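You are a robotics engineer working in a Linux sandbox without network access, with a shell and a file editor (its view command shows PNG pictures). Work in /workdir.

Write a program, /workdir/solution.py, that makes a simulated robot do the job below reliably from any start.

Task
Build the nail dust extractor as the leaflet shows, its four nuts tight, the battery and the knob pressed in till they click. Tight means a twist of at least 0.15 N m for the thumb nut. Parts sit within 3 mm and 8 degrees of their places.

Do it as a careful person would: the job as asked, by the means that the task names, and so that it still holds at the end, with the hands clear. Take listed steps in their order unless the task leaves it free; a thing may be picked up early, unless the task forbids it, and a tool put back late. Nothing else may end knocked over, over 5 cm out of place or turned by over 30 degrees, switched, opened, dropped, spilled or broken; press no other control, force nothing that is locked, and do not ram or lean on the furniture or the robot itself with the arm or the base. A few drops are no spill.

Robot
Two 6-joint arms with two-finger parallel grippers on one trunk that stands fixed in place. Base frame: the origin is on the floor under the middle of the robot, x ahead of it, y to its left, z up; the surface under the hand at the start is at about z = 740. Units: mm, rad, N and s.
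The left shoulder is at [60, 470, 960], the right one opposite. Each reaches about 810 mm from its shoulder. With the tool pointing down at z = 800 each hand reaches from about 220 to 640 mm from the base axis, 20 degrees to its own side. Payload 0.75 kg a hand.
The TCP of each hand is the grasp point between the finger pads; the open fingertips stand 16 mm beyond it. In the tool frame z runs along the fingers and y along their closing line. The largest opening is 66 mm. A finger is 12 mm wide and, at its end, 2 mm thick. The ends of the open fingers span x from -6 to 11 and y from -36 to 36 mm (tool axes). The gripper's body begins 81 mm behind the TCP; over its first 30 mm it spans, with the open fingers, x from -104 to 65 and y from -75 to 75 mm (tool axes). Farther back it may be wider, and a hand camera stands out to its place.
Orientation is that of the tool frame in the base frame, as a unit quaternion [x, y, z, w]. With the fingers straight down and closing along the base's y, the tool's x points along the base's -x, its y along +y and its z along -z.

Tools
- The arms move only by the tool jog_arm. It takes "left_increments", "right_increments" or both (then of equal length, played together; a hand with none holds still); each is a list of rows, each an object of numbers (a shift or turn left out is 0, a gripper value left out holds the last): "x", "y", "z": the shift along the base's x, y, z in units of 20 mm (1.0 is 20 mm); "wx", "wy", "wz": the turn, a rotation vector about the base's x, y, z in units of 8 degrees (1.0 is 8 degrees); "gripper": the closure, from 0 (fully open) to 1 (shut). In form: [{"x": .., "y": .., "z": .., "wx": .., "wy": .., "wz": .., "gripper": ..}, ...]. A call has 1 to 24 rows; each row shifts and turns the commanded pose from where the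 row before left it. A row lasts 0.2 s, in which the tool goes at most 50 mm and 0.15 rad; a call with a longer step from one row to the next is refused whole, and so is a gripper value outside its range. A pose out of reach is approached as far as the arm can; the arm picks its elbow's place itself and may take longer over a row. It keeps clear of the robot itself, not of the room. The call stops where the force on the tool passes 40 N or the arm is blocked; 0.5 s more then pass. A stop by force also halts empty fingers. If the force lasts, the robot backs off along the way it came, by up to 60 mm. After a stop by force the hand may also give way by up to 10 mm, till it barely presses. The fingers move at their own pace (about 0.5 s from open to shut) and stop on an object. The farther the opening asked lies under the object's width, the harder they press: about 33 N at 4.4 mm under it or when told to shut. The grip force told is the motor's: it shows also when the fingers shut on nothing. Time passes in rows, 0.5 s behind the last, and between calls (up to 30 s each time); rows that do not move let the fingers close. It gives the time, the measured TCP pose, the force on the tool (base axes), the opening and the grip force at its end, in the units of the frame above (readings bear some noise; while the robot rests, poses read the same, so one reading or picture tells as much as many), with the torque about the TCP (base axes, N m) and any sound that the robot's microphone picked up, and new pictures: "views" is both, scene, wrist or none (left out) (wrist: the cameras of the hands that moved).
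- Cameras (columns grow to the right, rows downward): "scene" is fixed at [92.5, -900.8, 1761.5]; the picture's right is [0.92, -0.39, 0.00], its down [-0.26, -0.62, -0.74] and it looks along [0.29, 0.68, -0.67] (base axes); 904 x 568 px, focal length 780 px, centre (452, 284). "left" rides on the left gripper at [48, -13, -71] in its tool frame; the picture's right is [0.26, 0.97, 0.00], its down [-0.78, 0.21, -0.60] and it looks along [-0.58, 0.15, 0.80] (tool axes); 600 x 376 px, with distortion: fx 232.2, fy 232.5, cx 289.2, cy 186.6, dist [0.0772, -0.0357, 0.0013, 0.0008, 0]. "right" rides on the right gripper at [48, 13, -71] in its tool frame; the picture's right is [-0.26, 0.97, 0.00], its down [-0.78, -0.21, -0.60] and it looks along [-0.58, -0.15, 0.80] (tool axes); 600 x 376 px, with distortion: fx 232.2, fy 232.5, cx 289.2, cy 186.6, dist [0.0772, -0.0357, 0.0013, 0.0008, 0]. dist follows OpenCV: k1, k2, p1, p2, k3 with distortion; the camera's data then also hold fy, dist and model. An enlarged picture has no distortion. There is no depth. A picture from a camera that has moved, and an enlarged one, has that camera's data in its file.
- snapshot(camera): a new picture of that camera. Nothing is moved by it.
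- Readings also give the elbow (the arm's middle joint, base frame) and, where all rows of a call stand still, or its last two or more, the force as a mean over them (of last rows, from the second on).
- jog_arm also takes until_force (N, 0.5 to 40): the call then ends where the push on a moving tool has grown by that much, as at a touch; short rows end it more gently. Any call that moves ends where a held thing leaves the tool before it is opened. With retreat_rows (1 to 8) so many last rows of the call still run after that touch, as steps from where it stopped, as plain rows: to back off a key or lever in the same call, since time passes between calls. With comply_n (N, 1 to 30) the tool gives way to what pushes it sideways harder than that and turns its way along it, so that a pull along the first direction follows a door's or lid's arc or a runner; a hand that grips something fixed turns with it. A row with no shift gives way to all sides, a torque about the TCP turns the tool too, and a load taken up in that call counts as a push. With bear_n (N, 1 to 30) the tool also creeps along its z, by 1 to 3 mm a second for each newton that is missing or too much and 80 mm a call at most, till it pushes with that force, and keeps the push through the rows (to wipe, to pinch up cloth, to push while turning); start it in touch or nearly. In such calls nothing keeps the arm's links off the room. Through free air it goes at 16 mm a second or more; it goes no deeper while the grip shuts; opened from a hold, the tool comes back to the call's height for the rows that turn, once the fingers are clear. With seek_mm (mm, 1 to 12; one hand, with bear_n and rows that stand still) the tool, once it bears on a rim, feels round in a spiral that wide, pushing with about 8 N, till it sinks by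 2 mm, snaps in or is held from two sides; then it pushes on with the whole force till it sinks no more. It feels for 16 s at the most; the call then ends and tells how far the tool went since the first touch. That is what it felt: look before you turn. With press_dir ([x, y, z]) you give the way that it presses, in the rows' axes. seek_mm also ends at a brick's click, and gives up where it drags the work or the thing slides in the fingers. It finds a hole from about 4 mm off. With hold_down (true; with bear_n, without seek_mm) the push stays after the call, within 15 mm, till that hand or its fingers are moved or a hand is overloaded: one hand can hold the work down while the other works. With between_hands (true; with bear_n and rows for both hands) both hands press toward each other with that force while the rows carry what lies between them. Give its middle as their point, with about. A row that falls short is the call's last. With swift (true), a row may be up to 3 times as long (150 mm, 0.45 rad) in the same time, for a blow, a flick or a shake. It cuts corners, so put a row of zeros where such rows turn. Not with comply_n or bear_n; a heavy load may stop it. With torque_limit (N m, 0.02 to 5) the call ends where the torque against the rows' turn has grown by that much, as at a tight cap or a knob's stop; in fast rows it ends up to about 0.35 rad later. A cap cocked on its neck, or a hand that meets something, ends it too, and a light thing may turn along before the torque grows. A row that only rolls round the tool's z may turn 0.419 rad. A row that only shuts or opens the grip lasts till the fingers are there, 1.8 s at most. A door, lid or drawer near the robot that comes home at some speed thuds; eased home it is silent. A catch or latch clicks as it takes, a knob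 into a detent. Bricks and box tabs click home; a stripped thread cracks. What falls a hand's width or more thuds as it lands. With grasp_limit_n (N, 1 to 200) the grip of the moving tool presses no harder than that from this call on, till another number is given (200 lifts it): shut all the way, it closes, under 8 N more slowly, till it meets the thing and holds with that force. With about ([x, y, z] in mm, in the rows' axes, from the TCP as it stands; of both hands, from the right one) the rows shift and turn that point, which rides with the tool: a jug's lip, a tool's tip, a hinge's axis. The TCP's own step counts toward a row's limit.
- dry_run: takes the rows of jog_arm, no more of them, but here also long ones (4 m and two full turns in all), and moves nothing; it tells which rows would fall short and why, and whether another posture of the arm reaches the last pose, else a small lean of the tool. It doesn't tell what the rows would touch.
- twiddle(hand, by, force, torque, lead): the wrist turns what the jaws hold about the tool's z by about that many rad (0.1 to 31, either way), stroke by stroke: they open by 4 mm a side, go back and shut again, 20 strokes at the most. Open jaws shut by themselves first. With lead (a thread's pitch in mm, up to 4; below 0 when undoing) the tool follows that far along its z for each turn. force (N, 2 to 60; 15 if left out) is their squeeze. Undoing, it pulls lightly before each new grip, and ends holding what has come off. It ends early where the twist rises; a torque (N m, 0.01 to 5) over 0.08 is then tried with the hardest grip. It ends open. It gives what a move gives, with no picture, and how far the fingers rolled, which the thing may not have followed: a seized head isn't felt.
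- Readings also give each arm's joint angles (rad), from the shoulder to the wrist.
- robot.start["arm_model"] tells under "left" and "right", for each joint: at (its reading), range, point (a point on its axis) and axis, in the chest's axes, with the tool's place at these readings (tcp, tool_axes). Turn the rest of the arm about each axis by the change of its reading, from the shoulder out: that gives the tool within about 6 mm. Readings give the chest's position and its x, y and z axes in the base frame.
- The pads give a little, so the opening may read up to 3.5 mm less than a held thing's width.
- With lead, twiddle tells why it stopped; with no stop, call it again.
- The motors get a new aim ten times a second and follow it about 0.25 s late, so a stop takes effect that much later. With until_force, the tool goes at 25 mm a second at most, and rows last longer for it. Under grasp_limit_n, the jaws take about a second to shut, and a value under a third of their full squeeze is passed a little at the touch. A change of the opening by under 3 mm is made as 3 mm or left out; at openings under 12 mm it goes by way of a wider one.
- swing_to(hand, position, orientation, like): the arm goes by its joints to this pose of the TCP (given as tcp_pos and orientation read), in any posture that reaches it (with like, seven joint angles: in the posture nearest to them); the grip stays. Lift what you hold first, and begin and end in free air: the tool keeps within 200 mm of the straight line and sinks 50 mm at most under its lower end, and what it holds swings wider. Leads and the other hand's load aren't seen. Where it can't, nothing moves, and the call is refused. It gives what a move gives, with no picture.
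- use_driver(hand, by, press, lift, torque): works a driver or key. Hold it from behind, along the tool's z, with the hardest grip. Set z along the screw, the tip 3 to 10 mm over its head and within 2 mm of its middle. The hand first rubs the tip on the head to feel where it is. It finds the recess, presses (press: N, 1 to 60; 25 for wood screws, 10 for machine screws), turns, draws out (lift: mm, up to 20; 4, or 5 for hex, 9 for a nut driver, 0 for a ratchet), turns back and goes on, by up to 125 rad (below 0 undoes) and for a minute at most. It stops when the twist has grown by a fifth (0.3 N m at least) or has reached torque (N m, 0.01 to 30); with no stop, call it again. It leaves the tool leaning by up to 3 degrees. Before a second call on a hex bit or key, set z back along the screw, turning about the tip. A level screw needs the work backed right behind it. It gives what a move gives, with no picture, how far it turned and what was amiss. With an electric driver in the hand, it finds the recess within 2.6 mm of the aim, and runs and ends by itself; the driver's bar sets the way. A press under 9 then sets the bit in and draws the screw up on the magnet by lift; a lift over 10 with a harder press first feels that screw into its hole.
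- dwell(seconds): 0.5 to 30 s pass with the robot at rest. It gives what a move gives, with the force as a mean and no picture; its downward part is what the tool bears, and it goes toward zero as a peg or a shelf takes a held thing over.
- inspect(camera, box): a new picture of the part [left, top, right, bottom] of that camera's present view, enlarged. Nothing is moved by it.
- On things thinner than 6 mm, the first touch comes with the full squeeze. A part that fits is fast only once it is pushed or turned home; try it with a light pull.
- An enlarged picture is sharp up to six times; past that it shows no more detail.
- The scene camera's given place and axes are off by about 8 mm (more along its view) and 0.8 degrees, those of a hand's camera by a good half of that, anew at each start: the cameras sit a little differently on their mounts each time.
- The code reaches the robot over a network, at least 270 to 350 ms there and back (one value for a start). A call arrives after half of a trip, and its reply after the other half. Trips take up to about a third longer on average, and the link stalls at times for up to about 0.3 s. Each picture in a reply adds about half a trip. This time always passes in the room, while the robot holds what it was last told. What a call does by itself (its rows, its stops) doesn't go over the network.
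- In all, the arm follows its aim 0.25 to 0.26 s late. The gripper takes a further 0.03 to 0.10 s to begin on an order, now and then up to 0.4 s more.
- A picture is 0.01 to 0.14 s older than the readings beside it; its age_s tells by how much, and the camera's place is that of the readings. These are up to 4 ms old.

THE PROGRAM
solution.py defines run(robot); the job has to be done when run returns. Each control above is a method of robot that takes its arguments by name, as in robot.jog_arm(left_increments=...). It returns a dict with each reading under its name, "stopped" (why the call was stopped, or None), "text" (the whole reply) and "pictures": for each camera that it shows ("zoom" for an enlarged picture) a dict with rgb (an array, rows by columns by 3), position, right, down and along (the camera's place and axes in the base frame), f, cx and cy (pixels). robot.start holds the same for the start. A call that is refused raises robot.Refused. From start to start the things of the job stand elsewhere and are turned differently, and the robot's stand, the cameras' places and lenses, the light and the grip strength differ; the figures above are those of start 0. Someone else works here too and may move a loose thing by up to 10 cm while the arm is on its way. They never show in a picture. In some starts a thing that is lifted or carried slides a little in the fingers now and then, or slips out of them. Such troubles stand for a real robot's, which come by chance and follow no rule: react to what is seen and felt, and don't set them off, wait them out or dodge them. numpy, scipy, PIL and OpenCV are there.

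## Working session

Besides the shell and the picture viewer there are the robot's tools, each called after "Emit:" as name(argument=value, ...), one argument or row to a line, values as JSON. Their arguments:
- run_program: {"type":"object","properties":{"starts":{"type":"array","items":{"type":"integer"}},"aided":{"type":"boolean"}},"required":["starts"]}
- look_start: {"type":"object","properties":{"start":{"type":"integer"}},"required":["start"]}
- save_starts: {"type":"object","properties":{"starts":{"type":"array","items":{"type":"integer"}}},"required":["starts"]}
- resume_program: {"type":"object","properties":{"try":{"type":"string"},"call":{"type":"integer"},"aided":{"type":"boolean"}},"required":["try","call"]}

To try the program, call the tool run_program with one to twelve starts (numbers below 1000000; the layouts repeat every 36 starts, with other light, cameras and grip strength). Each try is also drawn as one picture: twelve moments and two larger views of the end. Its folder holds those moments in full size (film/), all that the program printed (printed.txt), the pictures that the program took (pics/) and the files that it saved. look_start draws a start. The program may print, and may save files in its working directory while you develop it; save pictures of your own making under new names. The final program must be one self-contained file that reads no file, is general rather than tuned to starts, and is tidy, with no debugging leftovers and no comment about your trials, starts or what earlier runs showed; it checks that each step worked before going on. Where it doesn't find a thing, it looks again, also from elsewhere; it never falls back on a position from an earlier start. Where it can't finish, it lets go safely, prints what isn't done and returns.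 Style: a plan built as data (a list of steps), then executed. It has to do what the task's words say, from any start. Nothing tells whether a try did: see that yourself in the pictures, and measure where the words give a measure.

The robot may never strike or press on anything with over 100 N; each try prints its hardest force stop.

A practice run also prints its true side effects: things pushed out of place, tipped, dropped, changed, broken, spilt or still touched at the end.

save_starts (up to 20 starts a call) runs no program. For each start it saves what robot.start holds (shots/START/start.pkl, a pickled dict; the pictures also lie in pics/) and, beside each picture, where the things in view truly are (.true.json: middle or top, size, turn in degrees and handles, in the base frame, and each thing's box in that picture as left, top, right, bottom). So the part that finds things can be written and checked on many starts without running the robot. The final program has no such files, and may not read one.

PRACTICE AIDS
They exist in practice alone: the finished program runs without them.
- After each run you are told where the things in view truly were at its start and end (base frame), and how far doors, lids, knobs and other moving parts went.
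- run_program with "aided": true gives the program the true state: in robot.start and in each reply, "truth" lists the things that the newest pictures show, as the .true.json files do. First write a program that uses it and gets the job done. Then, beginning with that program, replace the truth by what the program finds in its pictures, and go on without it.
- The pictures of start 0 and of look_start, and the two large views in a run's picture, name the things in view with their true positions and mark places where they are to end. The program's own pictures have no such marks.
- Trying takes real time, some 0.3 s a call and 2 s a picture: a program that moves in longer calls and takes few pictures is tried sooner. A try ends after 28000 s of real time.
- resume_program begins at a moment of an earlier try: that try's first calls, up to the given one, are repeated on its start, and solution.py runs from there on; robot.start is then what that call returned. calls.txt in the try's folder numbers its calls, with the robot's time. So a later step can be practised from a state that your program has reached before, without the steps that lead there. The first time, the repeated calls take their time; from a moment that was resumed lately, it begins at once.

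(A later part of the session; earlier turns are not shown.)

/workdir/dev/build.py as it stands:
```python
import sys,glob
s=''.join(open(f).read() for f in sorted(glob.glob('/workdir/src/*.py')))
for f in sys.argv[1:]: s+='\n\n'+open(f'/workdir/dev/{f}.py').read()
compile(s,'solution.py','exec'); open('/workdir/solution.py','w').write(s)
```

```bash
cd /workdir && cat src/j_worker.py src/k_builder.py
```

```text
# ---------------------------------------------------------------- handling

class Worker:
    """Takes parts up and puts them down."""

    def __init__(self, robot):
        self.bench = Bench(robot)
        self.finder = Finder(self.bench)
        self.shunned, self.lost, self.held = [], {}, None

    @property
    def planner(self):
        return Planner(self.bench, self.shunned)

    def lose(self, thing, why=""):
        """Notes that it is no longer known where a part is."""
        self.bench.things.remove(thing)
        self.lost[thing.kind] = thing
        for arm in self.bench.arms:
            arm.load = None if arm.load is thing else arm.load
        return Trouble("the %s %s" % (thing.kind.name, why))

    def find_again(self, kind):
        """Looks for a lost part under the place where it last was, then around that, and then everywhere."""
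        bench, thing = self.bench, self.lost.pop(kind, None)
        if thing and self.finder.missing(kind):
            spot = bench.landing(thing)
            self.finder.follow_up(spot, kind)
            self.finder.search([kind], spot, 150, 110)
        for _ in range(2):
            if not bench.loose(kind):
                self.finder.search([kind], bench.middle, 700, 110)

    def among_parts(self, view, but=None):
        """The view with the fitted parts and the hand's load known to stand in its way, but for one part."""
        things = [thing for thing in self.bench.things if thing.seated and thing is not but]
        view = view.behind((solid, thing.pose) for thing in things for solid in thing.kind.shape.solids)
        return view.behind((solid, view.tool @ view.grip) for solid in view.load.kind.shape.solids) if view.load not in (None, but) else view

    def close_view(self, arm, thing, margin):
        kind = thing.kind
        view = arm.zoom(carry(thing.pose, kind.middle + (kind.corners - kind.middle) * (1 + margin / kind.radius)), 2)
        return self.among_parts(view, thing).behind((solid, self.bench.housing) for solid in HOUSING.solids)

    def check_place(self, arm, thing):
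        """Makes sure from above that a part still lies where it did, and tells its place more exactly."""
        view = self.close_view(arm, thing, 10)
        tilt = 0.3 if thing.kind.radius < 15 else 1
        doubt = spread([2, 2, 0.8], [tilt, tilt, 2])
        fit = refit([view], thing.kind, thing.pose, doubt, Fit.WIDE)
        if fit.quality < 0.65:
            fit = max((refit([view], thing.kind, shifted(thing.pose, 3 * shift), doubt, Fit.WIDE) for shift in [UP, -UP, *compass(6)]),
                      key=lambda fit: fit.support)
        if fit.quality < 0.5:
            raise self.lose(thing, "isn't where it was")
        thing.pose = fit.pose

    def check_hold(self, arm):
        """Makes sure by the fingers' gap that a part is still in the hand."""
        arm.load.pose = arm.tool @ arm.grip
        if arm.gap < arm.width - 5:
            raise self.lose(arm.load, "has left the hand")

    def check_load(self, arm):
        """Finds out how a part sits in the hand, as it may have slid or swung between the fingers; tells how clearly."""
        self.check_hold(arm)
        kind = arm.load.kind
        view = self.close_view(arm, arm.load, 10)
        view.tinted = kind is not SPACER
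        guess, doubt = view.tool @ arm.grip, spread([1.2, 1.2, 0.7], 1.5)
        fit = refit([view], kind, guess, doubt)
        slips = [nudged(guess, np.r_[-drop * UP, swing * view.tool[:3, 1]], carry(view.tool, FINGERTIP - 4 * UP))
                 for drop, swing in itertools.product((0, 3, 6), (0, -0.15, 0.15))]
        slid = max((refit([view], kind, slip, doubt * 3, Fit.WIDE) for slip in slips), key=lambda fit: fit.support)
        fit = slid if slid.support > 1.15 * fit.support else fit
        if fit.quality < 0.42:
            raise Trouble("the %s doesn't sit right in the hand" % kind.name)
        arm.grip, arm.load.pose = inverse(view.tool) @ fit.pose, fit.pose
        return fit.quality

    def take(self, how):
        arm, thing = how.arm, how.thing
        arm.open_to(how.opening)
        self.bench.travel(arm, raised(thing.pose @ how.grip, 40))
        self.check_place(arm, thing)
        tool = thing.pose @ how.grip
        self.shunned.append(tool)
        arm.descend(tool, 1.0)
        arm.open_to(0, grasp_limit_n=thing.kind.squeeze)
        if not how.width - 5 < arm.gap < how.span + 2.5:
            raise self.lose(thing, "isn't between the fingers")
        arm.load, arm.width, self.held = thing, how.width, (thing.pose, tool)
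        arm.grip = shifted(inverse(how.grip), (inverse(arm.tool) @ tool)[:3, 3] * [1, 0, 1])
        arm.rise(40)
        self.check_hold(arm)

    def let_go(self, arm, rise, play=6):
        arm.relieve()
        arm.load.pose = arm.tool @ arm.grip
        arm.open_to(max(arm.width, arm.gap) + play)
        arm.load = None
        arm.rise(rise)

    def set_down(self, arm, place, tool):
        """Puts what a hand holds down by touch, about at this place and with the hand turned so."""
        skin = arm.load.kind.skin
        tool = raised(tool, carry(place, skin)[:, 2].min() - carry(tool @ arm.grip, skin)[:, 2].min())
        self.bench.travel(arm, raised(tool, 40))
        self.check_hold(arm)
        arm.slide(raised(tool, 14), 10)
        arm.correct(0.85)
        arm.sink(tool[2, 3] - 6, 2.5, 3)
        self.let_go(arm, 40)

    def relay(self, how):
        """Puts a part down on its way, and sees how it has come to lie."""
        thing = how.thing
        self.set_down(how.arm, how.goal, how.goal @ how.grip)
        self.lose(thing)
        self.find_again(thing.kind)

    def clear_hands(self):
        """Gets the hands into free air, and puts back what they hold."""
        for arm in self.bench.arms:
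            if arm.load:
                with contextlib.suppress(Trouble):
                    self.check_hold(arm)
            if arm not in self.bench.away:
                if not arm.load and arm.reading("grasp_force") > 2:
                    arm.open_to(arm.gap + 10)
                arm.rise(40)
            if arm.load:
                thing = arm.load
                self.set_down(arm, *self.held)
                self.lose(thing)

    def housing_from(self, arm):
        """The housing's pose as it shows from here, unless the hand's load hides too much of it."""
        fit = Fit([self.among_parts(arm.look())], HOUSING, self.bench.housing, spread([1.5, 1.5, 0.5], [0.1, 0.1, 0.4]), Fit.FINE)
        if fit.count < 80:
            return self.bench.housing
        if fit.quality < 0.35:
            raise Trouble("the housing isn't where it was")
        return fit.pose

    def locate_housing(self):
        """Looks where the housing now stands."""
        bench, eyes = self.bench, []
        for _ in range(3):
            arm, tool = bench.vantage(carry(bench.housing, HOUSING_MIDDLE + 95 * UP), 250, eyes)
            bench.travel(arm, tool)
            view, doubt = arm.look(), spread([4, 4, 0.7], [0.15, 0.15, 2])
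            fit = Fit([self.among_parts(view)], HOUSING, bench.housing, doubt)
            if fit.quality < 0.6:
                yaws = yaw_of(bench.housing) + np.radians(np.arange(-42, 43, 3))
                guesses = search([view], HOUSING, grid(bench.housing[:3, 3], 120, 120, 6), yaws, 6)
                fit = max([fit] + [Fit([view], HOUSING, guess, doubt) for _, guess in guesses], key=lambda fit: fit.support)
            if fit.quality > 0.42:
                if np.abs(carry(fit.pose, HOUSING_CORNERS) - carry(bench.housing, HOUSING_CORNERS))[:, :2].max() > 0.8:
                    bench.move_housing(fit.pose)
                return
            eyes.append(view.eye)
        raise Trouble("the housing isn't to be seen")

    def set_aside(self, thing, spot, distance):
        how = self.planner.aside(thing, spot, distance)
        if not how:
            raise Trouble("the %s can't be got out of the way" % thing.kind.name)
        self.take(how)
        self.relay(how)

    def shift_housing(self, steps):
        """Draws the open housing nearer, if these steps need that."""
        bench = self.bench
        shift, others = housing_shift(bench, steps)
        if not shift.any():
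            return
        for thing in others:
            self.set_aside(thing, carry(bench.housing, HOUSING_MIDDLE) + shift, 190)
        arm, tool = self.planner.wall_grip(shift)
        arm.open_to(20)
        bench.travel(arm, raised(tool, 30))
        arm.descend(tool, 1.5)
        arm.open_to(0, grasp_limit_n=30)
        if not 1 < arm.gap < 7:
            raise Trouble("the housing's wall isn't between the fingers")
        arm.drag(shift)
        bench.move_housing(shifted(bench.housing, shift))
        arm.open_to(20)
        arm.rise(30)
        self.locate_housing()


# ---------------------------------------------------------------- the job

class Step:
    """One line of the plan: which kind of part goes where in the housing's frame, and what is then done to it.

    mouth: the height at which the part meets its guides. low: the height at which it is let go, if not in its seat.
    drops: from there it slides into its seat. play: by how much the fingers open to let it go.
    """

    def __init__(self, kind, place, yaw=0.0, mouth=POST_TOP, low=None, drops=False, play=6, then=None):
        self.kind, self.seat, self.mouth, self.play, self.then = kind, flat(place, yaw), mouth, play, then
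        self.low = low or place[2]
        self.rests = place[2] if drops else self.low
        self.rise = max(mouth + 22, POST_TOP + 15) - self.low

    def at(self, height):
        return raised(self.seat, height - self.seat[2, 3])

    def next_carry(self, planner):
        bench = planner.bench
        return planner.next_carry(bench.loose(self.kind), self.kind.alike(bench.housing @ self.at(self.low)), self.rise, self.play)

    def effort(self, bench, housing):
        """How awkward the seat is for the hands with the housing standing so."""
        grips = Grips(self.kind, np.eye(4))
        puts = np.array(self.kind.alike(housing @ self.at(self.low)))[:2, None] @ grips.poses
        return min(9, *((strain(arm, puts, self.rise) + grips.costs).min() for arm in bench.arms))

    def __str__(self):
        return "the %s at %.0f, %.0f" % (self.kind.name, *self.seat[:2, 3])


PLAN = [
    *[Step(DAMPER, (x, y, FLOOR), low=79, drops=True) for x, y in POSTS],
    Step(FAN, (0, 0, 18.5)),
    *[Step(SPACER, (x, y, 43.5), low=79, drops=True) for x, y in POSTS],
    Step(FRAME, (0, 0, 53.5)),
    *[Step(CASSETTE, (0, y, 55.5), mouth=65.5) for y in (26.7, -26.7)],
    Step(GRILLE, (0, 0, 76.5)),
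    *[Step(NUT, (x, y, 78.4), low=83.4, then="tighten") for x, y in POSTS],
    Step(KNOB, (-42, -108, 48), mouth=56, low=50, then="press"),
    Step(BATTERY, (59.5, -108, 21.5), mouth=DECK, low=37.5, play=4, then="press"),
    Step(REST, (105, 0, WALL_TOP), yaw=np.pi / 2, mouth=87),
]
PITCH = 0.8


class Builder(Worker):
    """Does the steps of the plan."""
    TRIES = 6

    def prepare(self):
        calibrate(self.bench)
        self.finder.survey()

    def do(self, step):
        for attempt in range(self.TRIES):
            try:
                if attempt:
                    self.recover(step)
                thing = self.part_at(step) or self.fit(step)
                if step.then and not thing.fast:
                    getattr(self, step.then)(step, thing)
                    self.locate_housing()
                return
            except Trouble as trouble:
                print("%s: %s" % (step, trouble))
        raise Trouble("%s failed %d times" % (step, self.TRIES))

    def recover(self, step):
        """Frees the hands, and finds out where the housing stands and whether the step's part is in its seat."""
        self.clear_hands()
        self.locate_housing()
        thing, lost, place = self.part_at(step), self.lost.get(step.kind), self.bench.housing @ step.at(step.rests)
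        if not thing and lost and np.linalg.norm((lost.middle - place[:3, 3])[:2]) < 40:
            thing = Thing(step.kind, place)
        if thing:
            arm, tool = self.bench.vantage(carry(thing.pose, 2.3 * thing.kind.middle), 150 + 1.5 * thing.kind.radius, but=[thing])
            self.bench.travel(arm, tool)
            if self.sighted(arm, thing) is None:
                if thing.seated:
                    self.lose(thing)
            elif not thing.seated:
                thing.seated = True
                self.bench.things.append(thing)

    def part_at(self, step):
        """The part that is in a step's seat, if any."""
        seat = (self.bench.housing @ step.seat)[:2, 3]
        return next((thing for thing in self.bench.things
                     if thing.kind is step.kind and thing.seated and np.linalg.norm(thing.pose[:2, 3] - seat) < 10), None)

    def make_room(self, step):
        """Moves what keeps the hands from a part: its nearest neighbour, or else the housing while that is open."""
        bench = self.bench
        thing = bench.loose(step.kind)[0]
        others = [other for other in bench.things if not other.seated and other is not thing]
        nearest = min(others, key=lambda other: np.linalg.norm(other.middle - thing.middle) - other.kind.radius, default=None)
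        if hindrance(bench, thing, bench.housing) < 9:
            if nearest and np.linalg.norm(nearest.middle - thing.middle) < nearest.kind.radius + 130:
                self.set_aside(nearest, thing.middle, 150)
        elif bench.loose(GRILLE):
            self.shift_housing(PLAN[PLAN.index(step):])

    def fetch(self, step):
        """Gets a part into a hand that can take it to its seat."""
        self.find_again(step.kind)
        if step is PLAN[0] or step.kind is GRILLE:
            self.shift_housing(PLAN[PLAN.index(step):])
        for _ in range(5):
            if not self.bench.loose(step.kind):
                raise Trouble("no such part is to be seen")
            how = step.next_carry(self.planner)
            if not how:
                self.make_room(step)
                how = step.next_carry(self.planner)
            if not how:
                raise self.lose(self.bench.loose(step.kind)[0], "can't be got to its place")
            self.take(how)
            if how.stop is None:
                return how
            self.relay(how)
        raise Trouble("it doesn't get within reach")

    def fit(self, step):
        if step.kind.radius > 60:
            self.locate_housing()
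        how = self.fetch(step)
        arm, thing, goal = how.arm, how.thing, inverse(self.bench.housing) @ how.goal
        self.check_load(arm)
        for miss in [np.zeros(3), np.zeros(3), *compass(4)]:
            self.bench.travel(arm, raised(self.bench.housing @ goal @ inverse(arm.grip), step.rise))
            clearness = self.check_load(arm)
            place = self.housing_from(arm) @ goal
            if self.insert(arm, shifted(place, miss), step.mouth - step.low, clearness):
                break
            arm.rise(step.rise)
        else:
            raise Trouble("it doesn't go in")
        self.let_go(arm, step.rise, step.play)
        thing.pose = raised(place, step.rests - step.low)
        if self.sighted(arm, thing) is None:
            raise self.lose(thing, "doesn't show in its seat")
        thing.pose, thing.seated, self.shunned = self.bench.housing @ raised(goal, step.rests - step.low), True, []
        return thing

    def insert(self, arm, place, depth, clearness):
        """Lowers a part into its guides, which begin so far above the place; tells whether it got there."""
        tool = place @ inverse(arm.grip)
        level, leeway = tool[2, 3], np.clip(depth / 2, 2.5, 4.5)
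        arm.descend(raised(tool, depth + 2.5), 0.6)
        if np.hypot(*arm.error[:2]) > 1.3:
            return False
        if arm.sink(level + max(0, depth - 6), 2.5, 6):
            arm.sink(level - 2, 4, 6)
        if arm.tool[2, 3] > level + leeway or self.check_load(arm) < 0.72 * clearness:
            return False
        return arm.load.pose[2, 3] < place[2, 3] + leeway + 1 and tilt_of(arm.load.pose) < 0.15

    def sighted(self, arm, thing):
        """A part's pose as it shows from here; None if it doesn't show where it should be."""
        view = self.close_view(arm, thing, 8)
        view.tinted = thing.kind not in (SPACER, KNOB)
        fit = refit([view], thing.kind, thing.pose, spread([1, 1, 2], 1), Fit.WIDE)
        miss = twist_between(thing.pose, fit.pose, thing.middle)
        good = fit.quality > 0.5 and np.hypot(*miss[:2]) < 3 and abs(miss[2]) < 3 and np.linalg.norm(miss[3:5]) < 0.12
        return fit.pose if good else None

    def tighten(self, step, nut):
        arm, grips = self.planner.stroke(nut)
        arm.open_to(36)
        self.bench.travel(arm, raised(pose(nut.pose[:3, 3]) @ grips[0], 12))
        looked, firm = -np.inf, 0
        while firm < 2:
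            if nut.turned > looked + 6:
                place, looked = self.sighted(arm, nut), nut.turned
                if place is None:
                    raise Trouble("it doesn't show on its post")
                nut.pose = pose(place[:3, 3])
            if nut.turned > 70:
                raise Trouble("it doesn't get tight")
            firm = (firm + 1) * self.turn(arm, nut, grips, nut.turned > 30)
        nut.fast = True
        arm.rise(30)

    def turn(self, arm, nut, grips, carefully):
        """One stroke, from above the nut and back there; tells whether the nut was tight."""
        tools = [raised(nut.pose @ grip, -i * TURN_STEP * PITCH / (2 * np.pi)) for i, grip in enumerate(grips)]
        arm.slide(tools[0], 2.5)
        arm.correct(0.6)
        if np.linalg.norm(arm.error[:3]) > 2.5:
            arm.play([arm.aim])
        arm.open_to(0, grasp_limit_n=40 if carefully else NUT.squeeze)
        if abs(arm.gap - 21) > 2.5:
            raise Trouble("it isn't between the fingers")
        done, twists, tight = 1, [], False
        while done < len(tools) and not tight:
            piece = tools[done:done + 2 if carefully else None]
            arm.follow(piece)
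            done += len(piece)
            twists.append(arm.twist)
            tight = carefully and (twists[-1] > 0.33 or sum(twists[-3:]) > 0.65)
        arm.open_to(36)
        nut.pose, nut.turned = raised(nut.pose, tools[done - 1][2, 3] - tools[0][2, 3]), nut.turned + (done - 1) * TURN_STEP
        arm.follow([raised(tool, 5) for tool in tools[done - 1::-1]])
        return tight

    def press(self, step, thing):
        """Presses on a part's middle with the shut fingertips, harder and harder till it clicks."""
        top, stroke = carry(thing.pose, 2 * thing.kind.middle), (self.bench.housing @ step.seat)[2, 3] - thing.pose[2, 3]
        outwards = [heading(top - arm.chain.shoulder) for arm in self.bench.arms]
        arm, tool = self.planner.fingertips_at(top, outwards, 0, stroke * UP, [thing])
        arm.open_to(0, grasp_limit_n=10)
        self.bench.travel(arm, raised(tool, 30))
        arm.descend(raised(tool, 5))
        arm.clicked, force = False, 6
        arm.sink(tool[2, 3] + stroke - 3, 1.5, 3)
        while not arm.clicked and force < 36:
            level = arm.tool[2, 3]
            arm.bear(force)
            force += 2.5 * (level - arm.tool[2, 3] < 0.7)
        thing.pose, thing.fast = raised(thing.pose, np.clip(arm.tool[2, 3] - tool[2, 3], stroke, 0)), arm.clicked
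        arm.bear(0)
        arm.rise(30)
        if not thing.fast:
            raise Trouble("it doesn't click")

    def finish(self):
        """Leaves the hands empty and clear of the work."""
        for _ in range(2):
            with contextlib.suppress(Trouble):
                self.clear_hands()
                for arm in self.bench.arms:
                    self.bench.park(arm)
                return
        for arm in self.bench.arms:
            with contextlib.suppress(Trouble):
                if arm.load:
                    arm.sink(TABLE, 4, 3)
                    self.let_go(arm, 60)


def run(robot):
    builder, steps = Builder(robot), list(PLAN)
    try:
        builder.prepare()
        while steps:
            builder.do(steps[0])
            steps.pop(0)
    except (Trouble, robot.Refused) as trouble:
        print("Stopped, as %s. Not done:" % trouble, "; ".join(map(str, steps)))
    builder.finish()
```

```bash
cd /workdir && cat dev/p9.py dev/p4.py dev/x_log.py dev/x_full.py dev/harness.py dev/off.py dev/map.py dev/r1.py dev/mont.py; ls runs; df -h . | tail -1
```

```text
exec(open('/workdir/dev/p4.py').read().rsplit("if __name__",1)[0])
for st in map(int,sys.argv[1:]):
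    b=real(st); t0=time.time(); sh,others=housing_shift(b,PLAN); txt='shift %s %s %.0fs'%(sh.round(),[o.kind.name for o in others],time.time()-t0)
    if sh.any():
        for o in others:
            how=Planner(b).aside(o,carry(b.housing,HOUSING_MIDDLE)+sh,190)
            if how: o.pose=how.stop
            else: txt+=" NOASIDE%s"%o.middle
        arm,T=Planner(b).wall_grip(sh); txt+=' wall %s %d'%(arm.side,lean(T)); b.move_housing(shifted(b.housing,sh))
    t0=time.time(); out=trial(b,False)
    print(st,b.middle[:2].round(),txt,' '.join(out),'%.0fs'%(time.time()-t0),flush=True)
import os; os.environ['OPENBLAS_NUM_THREADS']='1'
exec(open('/workdir/dev/off.py').read()); cv2.setNumThreads(1)
exec(open('/workdir/dev/p2.py').read().split("def lean(T)")[1].join(['def lean(T)','']).split("if __name__")[0])
def real(st):
    f=sorted(glob.glob(f'/workdir/runs/*_start{st}/ck_00.pkl'))[-1]
    return restore(PX,f).bench
if __name__=='__main__':
  for st in map(int,sys.argv[1:]):
    b=real(st); t0=time.time(); out=trial(b,False)
    print(st,b.middle[:2].round(),' '.join(out),'%.0fs'%(time.time()-t0),flush=True)
cv2.setNumThreads(1)
def wrap(cls,name,before=None,after=None):
    f=getattr(cls,name)
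    def g(self,*a,**k):
        if before: before(self,*a,**k)
        r=f(self,*a,**k)
        if after: after(self,r,*a,**k)
        return r
    setattr(cls,name,g)
def lean_of(T): return np.degrees(np.arccos(-T[2,2].clip(-1,1)))
wrap(Worker,'take',lambda s,how: log(' TAKE',how.thing.kind.name,how.thing.pose[:3,3],'tilt %.0f'%np.degrees(tilt_of(how.thing.pose)),how.arm.side,'lean %.0f->%.0f'%(lean_of(how.thing.pose@how.grip),lean_of(how.goal@how.grip)),'cost %.1f'%how.cost,'skew' if how.span>how.width else '',how.stop is None or how.stop[:3,3],'call',PX.n),
     lambda s,r,how: log('   gap',how.arm.gap,how.arm.reading('grasp_force')))
_Fit=Fit.__init__; LASTFIT=[None]
def _fit(s,*a,**k):
    _Fit(s,*a,**k); LASTFIT[0]=s
Fit.__init__=_fit
wrap(Worker,'housing_from',None,lambda s,r,arm: log('   housing q%.2f'%LASTFIT[0].quality,LASTFIT[0].count,twist_between(s.bench.housing,r,(arm.tool)[:3,3])*DEG))
wrap(Bench,'move_housing',lambda s,p: s.things and s.__dict__.get('real') is s and log('   MOVE_HOUSING q%.2f'%LASTFIT[0].quality,twist_between(s.housing,p,s.housing[:3,3])*DEG))
wrap(Worker,'check_load',None,lambda s,r,arm: log('   load q%.2f'%r,'tilt %.1f'%np.degrees(tilt_of(arm.load.pose))))
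wrap(Builder,'insert',None,lambda s,r,arm,place,depth,c: log('   insert',r,'over %.1f'%((arm.tool@arm.grip)[2,3]-place[2,3]),'err',arm.error*DEG,'push %.1f'%arm.push,'call',PX.n))
wrap(Builder,'sighted',None,lambda s,r,arm,th: log('   sighted' if r is not None else '   NOT SIGHTED','q%.2f'%LASTFIT[0].quality,LASTFIT[0].count,twist_between(th.pose,LASTFIT[0].pose,th.middle)*DEG,'call',PX.n))
wrap(Planner,'stroke',None,lambda s,r,nut: log(' STROKE',r[0].side,len(r[1]),'lean %.0f'%lean_of(r[1][0]),'D %.0f'%np.linalg.norm((nut.middle-r[0].chain.shoulder)[:2])))
wrap(Planner,'fingertips_at',None,lambda s,r,*a: log(' POKE',r[0].side,'lean %.0f'%lean_of(r[1])))
wrap(Arm,'drag',lambda s,sh: log(' PULL',sh,'gap',s.gap,'call',PX.n))
wrap(Builder,'recover',lambda s,st: log(' RECOVER call',PX.n))
wrap(Finder,'examine',None,lambda s,r,spot,kinds: log(' EX',PX.n,spot,[k.name for k in kinds],r and (r.kind.name,r.pose[:3,3],'tilt %.0f'%np.degrees(tilt_of(r.pose)))))
wrap(Finder,'search',lambda s,kinds,near,reach,h: any(s.missing(k) for k in kinds) and log(' SEARCH',PX.n,[k.name for k in kinds if s.missing(k)],reach))
wrap(Arm,'bear',None,lambda s,r,f: log('   bear',f,'err',s.error*DEG,'z %.1f'%s.tool[2,3],'F',np.array(s.reading('ft_force'))))
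_Tr=Trouble.__init__
def _trouble(s,*a):
    _Tr(s,*a); log(' TROUBLE',*a,'call',PX.n)
Trouble.__init__=_trouble
TW=[]
_tw=Arm.twist
def _twist(s):
    t=_tw.fget(s); TW.append((t,s.error)); return t
Arm.twist=property(_twist)
def _turned(s,r,arm,nut,grips,c):
    log('   turn',PX.n,'%.1f'%nut.turned,r,'z%.1f'%(nut.pose[2,3]-TABLE),'tw',[int(100*t) for t,_ in TW],'maxerr',np.abs([e[:3] for _,e in TW]).max(0),'end',TW[-1][1][:3]); TW.clear()
wrap(Builder,'turn',None,_turned)
def do_steps(P,w,steps):
    for i in steps:
        log('STEP',i,PLAN[i],'call',P.n,'real %.0f cpu %.0f'%(time.time()-T0,time.process_time())); w.bench.real=w.bench
        w.do(PLAN[i]); del w.bench.real; checkpoint(P,w,'%02d'%(i+1))
T0=time.time()
def main(P):
    w=Builder(P); w.prepare(); checkpoint(P,w,'00'); TRACE[0]=1
    log('housing',w.bench.housing[:3,3],np.degrees(yaw_of(w.bench.housing)),'props',len(w.bench.props),'things',len(w.bench.things))
    try:
        do_steps(P,w,range(len(PLAN))); print('DONE')
    finally:
        w.finish(); log('END real %.0f cpu %.0f'%(time.time()-T0,time.process_time()))
import pickle,time,os,traceback
np.set_printoptions(suppress=True,precision=1,linewidth=220)
LOG=open('log.txt','w')
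def log(*a): print(*a,file=LOG,flush=True)
DEG=np.array([1,1,1,57.3,57.3,57.3])
def keep(v,gap=66): return dict(rgb=v.rgb,pose=v.pose,f=v.focal,c=v.centre,lens=v.lens,tool=v.tool,gap=gap)
class Proxy:
    def __init__(s,r): s._r=r; s.start=r.start; s.Refused=getattr(r,'Refused',None); s.n=0; s.last=r.start
    def __getattr__(s,name):
        f=getattr(s._r,name)
        def call(**k):
            s.n+=1; r=f(**k); s.last=r
            if r.get('stopped'): log('   STOP',s.n,name,r['stopped'])
            odd=[l for l in r['text'].split('\n') if l and not l.startswith(('left','right','time','chest'))]
            if odd and name not in('snapshot','inspect'): log('   TEXT',s.n,odd)
            return r
        return call
SHAPES=dict(housing=HOUSING,walls=WALLS,zone=LEAFLET_ZONE,**{n:p[0] for n,p in PROPS.items()})
def plain(o,memo):
    if isinstance(o,Proxy): return ('@robot',)
    if isinstance(o,Kind): return ('@kind',o.name)
    if isinstance(o,(list,tuple)): return type(o)(plain(x,memo) for x in o)
    if isinstance(o,dict): return {k:plain(x,memo) for k,x in o.items()}
    if isinstance(o,Shape): return ('@shape',[n for n,x in SHAPES.items() if x is o][0])
    if type(o).__name__ in globals() and hasattr(o,'__dict__'):
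        if id(o) in memo: return ('@ref',id(o))
        memo[id(o)]=o; return ('@obj',id(o),type(o).__name__,plain(o.__dict__,memo))
    return o
def unplain(o,memo,robot):
    if isinstance(o,tuple) and o and isinstance(o[0],str) and o[0][:1]=='@':
        if o[0]=='@robot': return robot
        if o[0]=='@kind': return [k for k in KIT if k.name==o[1]][0]
        if o[0]=='@shape': return SHAPES[o[1]]
        if o[0]=='@mat': return None
        if o[0]=='@ref': return memo[o[1]]
        x=object.__new__(globals()[o[2]]); memo[o[1]]=x; x.__dict__.update(unplain(o[3],memo,robot)); return x
    if isinstance(o,(list,tuple)): return type(o)(unplain(x,memo,robot) for x in o)
    if isinstance(o,dict): return {k:unplain(x,memo,robot) for k,x in o.items()}
    return o
def checkpoint(P,w,tag):
    pickle.dump((P.n,plain(w,{})),open(f'ck_{tag}.pkl','wb')); log(f'CK {tag} call {P.n} t {max(a.reply["time"] for a in w.bench.arms)}')
def restore(P,path):
    P.n,d=pickle.load(open(path,'rb')); return unplain(d,{},P)
def overlay(v,shape,P,name,text=''):
    im=v.rgb[...,::-1].copy()
    for p in edge_pixels(v,shape,P)[1]: cv2.circle(im,(int(p[0]*16),int(p[1]*16)),12,(0,0,255),-1,cv2.LINE_AA,4)
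    cv2.putText(im,text,(3,14),0,.5,(0,255,255),1); cv2.imwrite(name+'.jpg',im)

def run(robot):
    global PX
    PX=Proxy(robot)
    try: main(PX)
    except Exception: log(traceback.format_exc()); print(traceback.format_exc()[-300:])
    pickle.dump(REC,open('rec.pkl','wb'))
def peek(arm,pts,shapes=(),name='p'):
    v=arm.zoom(pts); im=v.rgb[...,::-1].copy()
    for shape,P in shapes:
        for p in edge_pixels(v,shape,P)[1]: cv2.circle(im,(int(p[0]*16),int(p[1]*16)),12,(0,0,255),-1,cv2.LINE_AA,4)
    cv2.imwrite('f_%04d%s.jpg'%(PX.n,name),im); return v
_refit=refit; TRACE=[0]; REC=[]
def refit(views,kind,guess,doubt,blurs=Fit.NEAR):
    f=_refit(views,kind,guess,doubt,blurs)
    if TRACE[0]:
        log('   fit',kind.name,'q%.2f'%f.quality,f.count,twist_between(guess,f.pose,guess[:3,3])*DEG); overlay(views[0],kind.shape,f.pose,'f_%04d'%PX.n,kind.name)
    return f
_play=Arm.play
def play(self,*a,**k):
    _play(self,*a,**k)
    REC.append((self.side,self.chain.solve(self.command),self.angles,np.r_[self.reading('ft_force'),self.reading('ft_torque')],self.way.copy(),self.aim))
    if TRACE[0]>1: log('     ',PX.n,'z%.1f'%self.target[2,3],'err',self.error*DEG,'F',np.array(self.reading('ft_force')),'gap',self.gap)
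Arm.play=play
import os; os.chdir('/workdir/out')
exec(open('/workdir/dev/ld.py').read())
exec(open('/workdir/dev/harness.py').read())
class _R: start=None
PX=Proxy(_R())
def ck(run,tag): return restore(PX,f'/workdir/runs/{run}/ck_{tag}.pkl')
import json
def pic(path):
    d=json.load(open(path+'.json')); d['rgb']=cv2.imread(path+'.png')[...,::-1].copy(); return d
def views_of(run,w,lo,hi,zoom=False):
    out=[]
    calls={int(l.split()[0]):l.split()[3] for l in open(f'/workdir/runs/{run}/calls.txt')}
    for f in sorted(glob.glob(f'/workdir/runs/{run}/pics/*.json'),key=lambda f:int(f.split('/')[-1].split('_')[0])):
        n,side=f.split('/')[-1][:-5].split('_')[:2]; n=int(n)
        if lo<=n<=hi and side!='scene' and ('zoom' in f)==zoom:
            d=pic(f[:-5]); arm=min(w.bench.arms,key=lambda a:(a.side not in f,a.chain.solve(camera_pose(d)@inverse(a.nominal_mount)) is None,np.linalg.norm(a.chain.wrist(camera_pose(d)@inverse(a.nominal_mount)))))
            v=arm.view_of(d); v.n=n; out.append(v)
    return out
def topmap(b,name,extra=()):
    im=np.full((620,1300,3),255,np.uint8); px=lambda p:np.c_[650+b.middle[1]-p[:,1],380+b.middle[0]-p[:,0]].astype(np.int32)
    for body,(shape,place) in {**b.props,**{t:(t.kind.shape,t.pose) for t in b.things}}.items():
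        if body=='walls': continue
        for s in shape.solids: cv2.polylines(im,[cv2.convexHull(px(carry(place,s.corners)))],True,(0,0,0) if isinstance(body,str) else (200,0,0))
        if not isinstance(body,str): cv2.putText(im,body.kind.name[:2],tuple(px(body.middle[None])[0].tolist()),0,.45,(0,0,255))
    for a in b.arms:
        for r in (600,700): cv2.circle(im,tuple(px(a.chain.shoulder[None])[0].tolist()),r,(0,170,0))
    for p in extra: cv2.circle(im,tuple(px(p[None])[0].tolist()),2,(255,0,255),-1)
    cv2.putText(im,name,(5,20),0,.7,(0,0,0)); return im
exec(open('/workdir/dev/off.py').read())
np.set_printoptions(suppress=True,precision=1,linewidth=220)
def records(run):
    rec=pickle.load(open(f'/workdir/runs/{run}/rec.pkl','rb')); w=ck(run,'00'); A={a.side:a for a in w.bench.arms}; out=[]
    for side,cmd,q,F,way,aim in rec:
        a=A[side]; T=a.chain.forward(q+a.offsets); G=a.chain.forward(aim+a.offsets)
        out.append(dict(side=side,G=G,err=twist_between(T,G,T[:3,3])*DEG,F=F,cmd=cmd,q=q,aim=aim,way=way,arm=a))
    return out,w
def show(o): print(o['side'][0],o['G'][:3,3],'e',o['err'],'F',o['F'][:3],'q5 %.2f'%o['aim'][4],'c-a',((o['cmd']-o['aim'])*1000).round().astype(int),'q-c',((o['q']-o['cmd'])*1000).round().astype(int))
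if __name__=='__main__':
    out,w=records(sys.argv[1]); side=sys.argv[2]; p=np.array(eval(sys.argv[3])); r=float(sys.argv[4])
    I=[k for k,o in enumerate(out) if o['side'][0]==side and np.linalg.norm(o['G'][:3,3]-p)<r]
    for k in I[int(sys.argv[5]):int(sys.argv[6])]: print(k,end=' '); show(out[k])
import sys,cv2,numpy as np
# mont.py out cols scale files...
out,cols,sc=sys.argv[1],int(sys.argv[2]),float(sys.argv[3])
ims=[]
for f in sys.argv[4:]:
    im=cv2.imread(f); im=cv2.resize(im,None,fx=sc,fy=sc,interpolation=cv2.INTER_AREA if sc<1 else cv2.INTER_CUBIC)
    cv2.putText(im,f.split('/')[-1][:-4],(3,14),0,.5,(0,255,255),1); ims.append(im)
h=max(i.shape[0] for i in ims); w=max(i.shape[1] for i in ims)
rows=(len(ims)+cols-1)//cols
M=np.zeros((rows*h,cols*w,3),np.uint8)
for k,i in enumerate(ims): M[k//cols*h:k//cols*h+i.shape[0],k%cols*w:k%cols*w+i.shape[1]]=i
cv2.imwrite(out,M)
003_start0
004_start0
005_start0
005_start1
006_start0
007_start14
007_start2
007_start4
008_start13
008_start4
008_start9
009_start13
009_start9
010_start0
010_start10
010_start13
011_start13
011_start32
012_start15
013_start15
014_start15
015_start15
016_start15
017_start15
018_start15
019_start15
020_start15
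021_start15
022_start15
023_start15
024_start15
025_start15
026_start15
027_start1
027_start2
027_start6
028_start0
028_start1
028_start10
028_start16
028_start19
028_start22
028_start25
028_start26
028_start27
028_start28
028_start3
028_start7
029_start0
029_start1
029_start13
029_start15
029_start5
029_start7
/dev/vda        252G  4.5G   77G   6% /
```

```bash
cd /workdir && cp -r src src_030 && python dev/build.py harness x_log x_full
```

```text
(no output)
```

Emit:
run_program(
  starts=[15,25,1,13],
)

```text
start 15: the program ran to its end; ended at 3633 s after 2031 calls; force stops 0; side effects: none; picture: runs/030_start15/film.png
truly, at the start (base frame, mm): extractor housing middle [460.0, 200.0, 784.0], turned -90.0 degrees; fan damper middle [270.0, 570.0, 745.0], turned 122.0 degrees; frame spacer middle [277.0, 527.0, 745.0], turned 1.0 degrees; fan damper middle [327.0, 329.0, 745.0], turned 92.0 degrees; frame spacer middle [289.0, 129.0, 745.0], turned -135.0 degrees; fan damper middle [288.0, 697.0, 745.0], turned 179.0 degrees; frame spacer middle [350.0, 470.0, 753.0], turned 80.0 degrees; fan damper middle [301.0, 663.0, 745.0], turned 18.0 degrees; frame spacer middle [291.0, 330.0, 745.0], turned -67.0 degrees; extractor fan middle [482.0, 638.0, 760.0], turned 137.0 degrees; filter frame middle [547.0, 407.0, 759.0], turned -125.0 degrees; filter cassette middle [546.0, -139.0, 758.0], turned -90.0 degrees; filter cassette middle [529.0, -312.0, 750.0], turned 113.0 degrees; extractor grille middle [497.0, -1.0, 763.0], turned 92.0 degrees; wrist rest middle [313.0, -147.0, 763.0], turned 80.0 degrees; thumb nut middle [282.0, 53.0, 747.0], turned 87.0 degrees
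truly, at the end (base frame, mm): extractor housing middle [451.0, 210.0, 784.0], turned -91.0 degrees; extractor fan middle [427.0, 236.0, 770.0], turned 89.0 degrees; filter frame middle [426.0, 236.0, 804.0], turned -91.0 degrees; filter cassette middle [427.0, 263.0, 805.0], turned 89.0 degrees; filter cassette middle [426.0, 209.0, 805.0], turned -91.0 degrees; extractor grille middle [426.0, 236.0, 823.0], turned 89.0 degrees; wrist rest middle [313.0, -147.0, 763.0], turned 80.0 degrees; thumb nut middle [478.0, 183.0, 825.0], turned 60.0 degrees; thumb nut middle [377.0, -29.0, 755.0], turned 146.0 degrees; thumb nut middle [375.0, 290.0, 825.0], turned -21.0 degrees; thumb nut middle [480.0, 288.0, 825.0], turned 109.0 degrees; battery pack middle [444.0, -139.0, 769.0], turned -90.0 degrees; speed knob middle [281.0, -29.0, 748.0], turned 58.0 degrees; fan board middle [450.0, 485.0, 745.0], turned -90.0 degrees
the nut at -52, 52: stopped in row 3 (left hand): the held thing left the tool; the commanded pose is now the measured one
the nut at -52, 52: it doesn't go in
the nut at -52, 52: it doesn't go in
the nut at -52, 52: something is in the way of the left hand
the nut at -52, 52: it doesn't go in
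the nut at -52, 52: it doesn't go in
^^^^^^^^^^^^^^^^
  File "solution.py", line 2405, in do_steps
    w.do(PLAN[i]); del w.bench.real; checkpoint(P,w,'%02d'%(i+1))
    ~~~~^^^^^^^^^
  File "solution.py", line 2102, in do
    raise Trouble("%s failed %d times" % (step, self.TRIES))
<run_path>.Trouble: the nut at -52, 52 failed 6 times

start 25: the program ran to its end; ended at 947 s after 445 calls; force stops 0; side effects: none; picture: runs/030_start25/film.png
truly, at the start (base frame, mm): extractor housing middle [487.0, 3.0, 784.0], turned -92.0 degrees; fan damper middle [373.0, 474.0, 745.0], turned -108.0 degrees; frame spacer middle [391.0, 270.0, 753.0], turned 154.0 degrees; fan damper middle [668.0, 167.0, 745.0], turned 32.0 degrees; frame spacer middle [343.0, 14.0, 745.0], turned 6.0 degrees; fan damper middle [643.0, 68.0, 745.0], turned -101.0 degrees; frame spacer middle [417.0, 385.0, 753.0], turned -77.0 degrees; fan damper middle [309.0, 217.0, 745.0], turned 25.0 degrees; frame spacer middle [441.0, 493.0, 745.0], turned -51.0 degrees; extractor fan middle [546.0, 388.0, 760.0], turned 94.0 degrees; filter frame middle [552.0, 213.0, 759.0], turned -90.0 degrees; filter cassette middle [396.0, -353.0, 758.0], turned -63.0 degrees; filter cassette middle [694.0, -461.0, 750.0], turned 169.0 degrees; extractor grille middle [552.0, -223.0, 763.0], turned -90.0 degrees; wrist rest middle [459.0, -441.0, 761.0], turned 7.0 degrees; thumb nut middle [328.0, -248.0, 747.0], turned -125.0 degrees
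truly, at the end (base frame, mm): extractor housing middle [385.0, 2.0, 784.0], turned -92.0 degrees; fan damper middle [411.0, -26.0, 753.0], turned 112.0 degrees; frame spacer middle [391.0, 270.0, 753.0], turned 154.0 degrees; fan damper middle [311.0, 83.0, 753.0], turned 45.0 degrees; frame spacer middle [410.0, -274.0, 753.0], turned 35.0 degrees; fan damper middle [643.0, 68.0, 745.0], turned -101.0 degrees; frame spacer middle [417.0, 385.0, 753.0], turned -77.0 degrees; fan damper middle [416.0, 79.0, 753.0], turned 23.0 degrees; frame spacer middle [441.0, 493.0, 745.0], turned -51.0 degrees; extractor fan middle [546.0, 388.0, 760.0], turned 94.0 degrees; filter frame middle [552.0, 213.0, 759.0], turned -90.0 degrees; filter cassette middle [396.0, -353.0, 758.0], turned -63.0 degrees; filter cassette middle [694.0, -461.0, 750.0], turned 169.0 degrees; extractor grille middle [552.0, -223.0, 763.0], turned -90.0 degrees; wrist rest middle [459.0, -441.0, 761.0], turned 7.0 degrees; thumb nut middle [328.0, -248.0, 747.0], turned -125.0 degrees
the damper at -52, 52: the damper doesn't show in its seat
    pickle.dump((P.n,plain(w,{})),open(f'ck_{tag}.pkl','wb')); log(f'CK {tag} call {P.n} t {max(a.reply["time"] for a in w.bench.arms)}')
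    ~~~~~~~~~~~^^^^^^^^^^^^^^^^^^^^^^^^^^^^^^^^^^^^^^^^^^^^^^
_pickle.PicklingError: Can't pickle <class '<run_path>.Kind'>: import of module '<run_path>' failed

start 1: the program ran to its end; ended at 1041 s after 495 calls; force stops 0; side effects: none; picture: runs/030_start1/film.png
truly, at the start (base frame, mm): extractor housing middle [460.0, 0.0, 784.0], turned -90.0 degrees; fan damper middle [345.0, 295.0, 753.0], turned 14.0 degrees; fan damper middle [442.0, 131.0, 745.0], turned -18.0 degrees; frame spacer middle [331.0, 230.0, 753.0], turned -68.0 degrees; frame spacer middle [316.0, -93.0, 745.0], turned 125.0 degrees; fan damper middle [285.0, 53.0, 745.0], turned 179.0 degrees; frame spacer middle [278.0, 320.0, 745.0], turned 174.0 degrees; extractor fan middle [502.0, 357.0, 760.0], turned -90.0 degrees; filter frame middle [502.0, 213.0, 759.0], turned -90.0 degrees; filter cassette middle [599.0, -377.0, 757.0], turned 95.0 degrees; filter cassette middle [517.0, -519.0, 750.0], turned 105.0 degrees; extractor grille middle [502.0, -223.0, 763.0], turned -90.0 degrees; wrist rest middle [334.0, -447.0, 760.0], turned 10.0 degrees; thumb nut middle [290.0, 100.0, 747.0], turned -83.0 degrees; thumb nut middle [618.0, -102.0, 747.0], turned -64.0 degrees; thumb nut middle [323.0, -269.0, 755.0], turned 77.0 degrees
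truly, at the end (base frame, mm): extractor housing middle [435.0, -6.0, 784.0], turned -90.0 degrees; fan damper middle [463.0, -33.0, 753.0], turned 95.0 degrees; frame spacer middle [521.0, 486.0, 745.0], turned 115.0 degrees; fan damper middle [358.0, 73.0, 753.0], turned 26.0 degrees; frame spacer middle [331.0, 230.0, 753.0], turned -68.0 degrees; fan damper middle [358.0, -32.0, 753.0], turned 168.0 degrees; frame spacer middle [360.0, -277.0, 753.0], turned 139.0 degrees; fan damper middle [464.0, 72.0, 753.0], turned -166.0 degrees; frame spacer middle [278.0, 320.0, 745.0], turned 174.0 degrees; extractor fan middle [502.0, 357.0, 760.0], turned -90.0 degrees; filter frame middle [502.0, 213.0, 759.0], turned -90.0 degrees; filter cassette middle [599.0, -377.0, 757.0], turned 95.0 degrees; filter cassette middle [517.0, -519.0, 750.0], turned 105.0 degrees; extractor grille middle [502.0, -223.0, 763.0], turned -90.0 degrees; wrist rest middle [334.0, -447.0, 760.0], turned 10.0 degrees; thumb nut middle [382.0, 225.0, 755.0], turned -68.0 degrees
the damper at -52, -52: the damper doesn't show in its seat
    pickle.dump((P.n,plain(w,{})),open(f'ck_{tag}.pkl','wb')); log(f'CK {tag} call {P.n} t {max(a.reply["time"] for a in w.bench.arms)}')
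    ~~~~~~~~~~~^^^^^^^^^^^^^^^^^^^^^^^^^^^^^^^^^^^^^^^^^^^^^^
_pickle.PicklingError: Can't pickle <class '<run_path>.Kind'>: import of module '<run_path>' failed

start 13: the program ran to its end; ended at 133 s after 71 calls; force stops 0; side effects: none; picture: runs/030_start13/film.png
truly, at the start (base frame, mm): extractor housing middle [460.0, 200.0, 784.0], turned -90.0 degrees; fan damper middle [343.0, 660.0, 745.0], turned -19.0 degrees; frame spacer middle [400.0, 644.0, 745.0], turned -99.0 degrees; fan damper middle [308.0, 294.0, 745.0], turned 78.0 degrees; frame spacer middle [385.0, 386.0, 753.0], turned 143.0 degrees; fan damper middle [289.0, 679.0, 745.0], turned -30.0 degrees; frame spacer middle [312.0, 543.0, 753.0], turned -71.0 degrees; fan damper middle [266.0, 348.0, 745.0], turned -136.0 degrees; frame spacer middle [291.0, 146.0, 745.0], turned 172.0 degrees; extractor fan middle [530.0, 566.0, 760.0], turned 54.0 degrees; filter frame middle [487.0, 402.0, 759.0], turned -89.0 degrees; filter cassette middle [486.0, -246.0, 755.0], turned 90.0 degrees; filter cassette middle [619.0, -225.0, 755.0], turned 76.0 degrees; extractor grille middle [549.0, -25.0, 763.0], turned 171.0 degrees; wrist rest middle [308.0, -137.0, 763.0], turned 90.0 degrees; thumb nut middle [264.0, 101.0, 747.0], turned 149.0 degrees
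truly, at the end (base frame, mm): extractor housing middle [460.0, 200.0, 784.0], turned -90.0 degrees; fan damper middle [343.0, 660.0, 745.0], turned -19.0 degrees; frame spacer middle [400.0, 644.0, 745.0], turned -99.0 degrees; fan damper middle [308.0, 294.0, 745.0], turned 78.0 degrees; frame spacer middle [385.0, 386.0, 753.0], turned 143.0 degrees; fan damper middle [289.0, 679.0, 745.0], turned -30.0 degrees; frame spacer middle [312.0, 543.0, 753.0], turned -71.0 degrees; fan damper middle [266.0, 348.0, 745.0], turned -136.0 degrees; frame spacer middle [291.0, 146.0, 745.0], turned 172.0 degrees; extractor fan middle [530.0, 566.0, 760.0], turned 54.0 degrees; filter frame middle [487.0, 402.0, 759.0], turned -89.0 degrees; filter cassette middle [486.0, -246.0, 755.0], turned 90.0 degrees; filter cassette middle [619.0, -225.0, 755.0], turned 76.0 degrees; extractor grille middle [549.0, -25.0, 763.0], turned 171.0 degrees; wrist rest middle [308.0, -137.0, 763.0], turned 90.0 degrees; thumb nut middle [264.0, 101.0, 747.0], turned 149.0 degrees
(arm.chain.shoulder * [0, 0.9, 0] + [320, 0, 1020]))
    ~~~~~~~^^^^^^^^^^^^^^^^^^^^^^^^^^^^^^^^^^^^^^^^^^^^^^^^^^^^^^^^^^^^^^^^^^^
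  File "solution.py", line 1154, in go
    raise Trouble("there is no free way for the %s hand" % arm.side)
<run_path>.Trouble: there is no free way for the right hand
```

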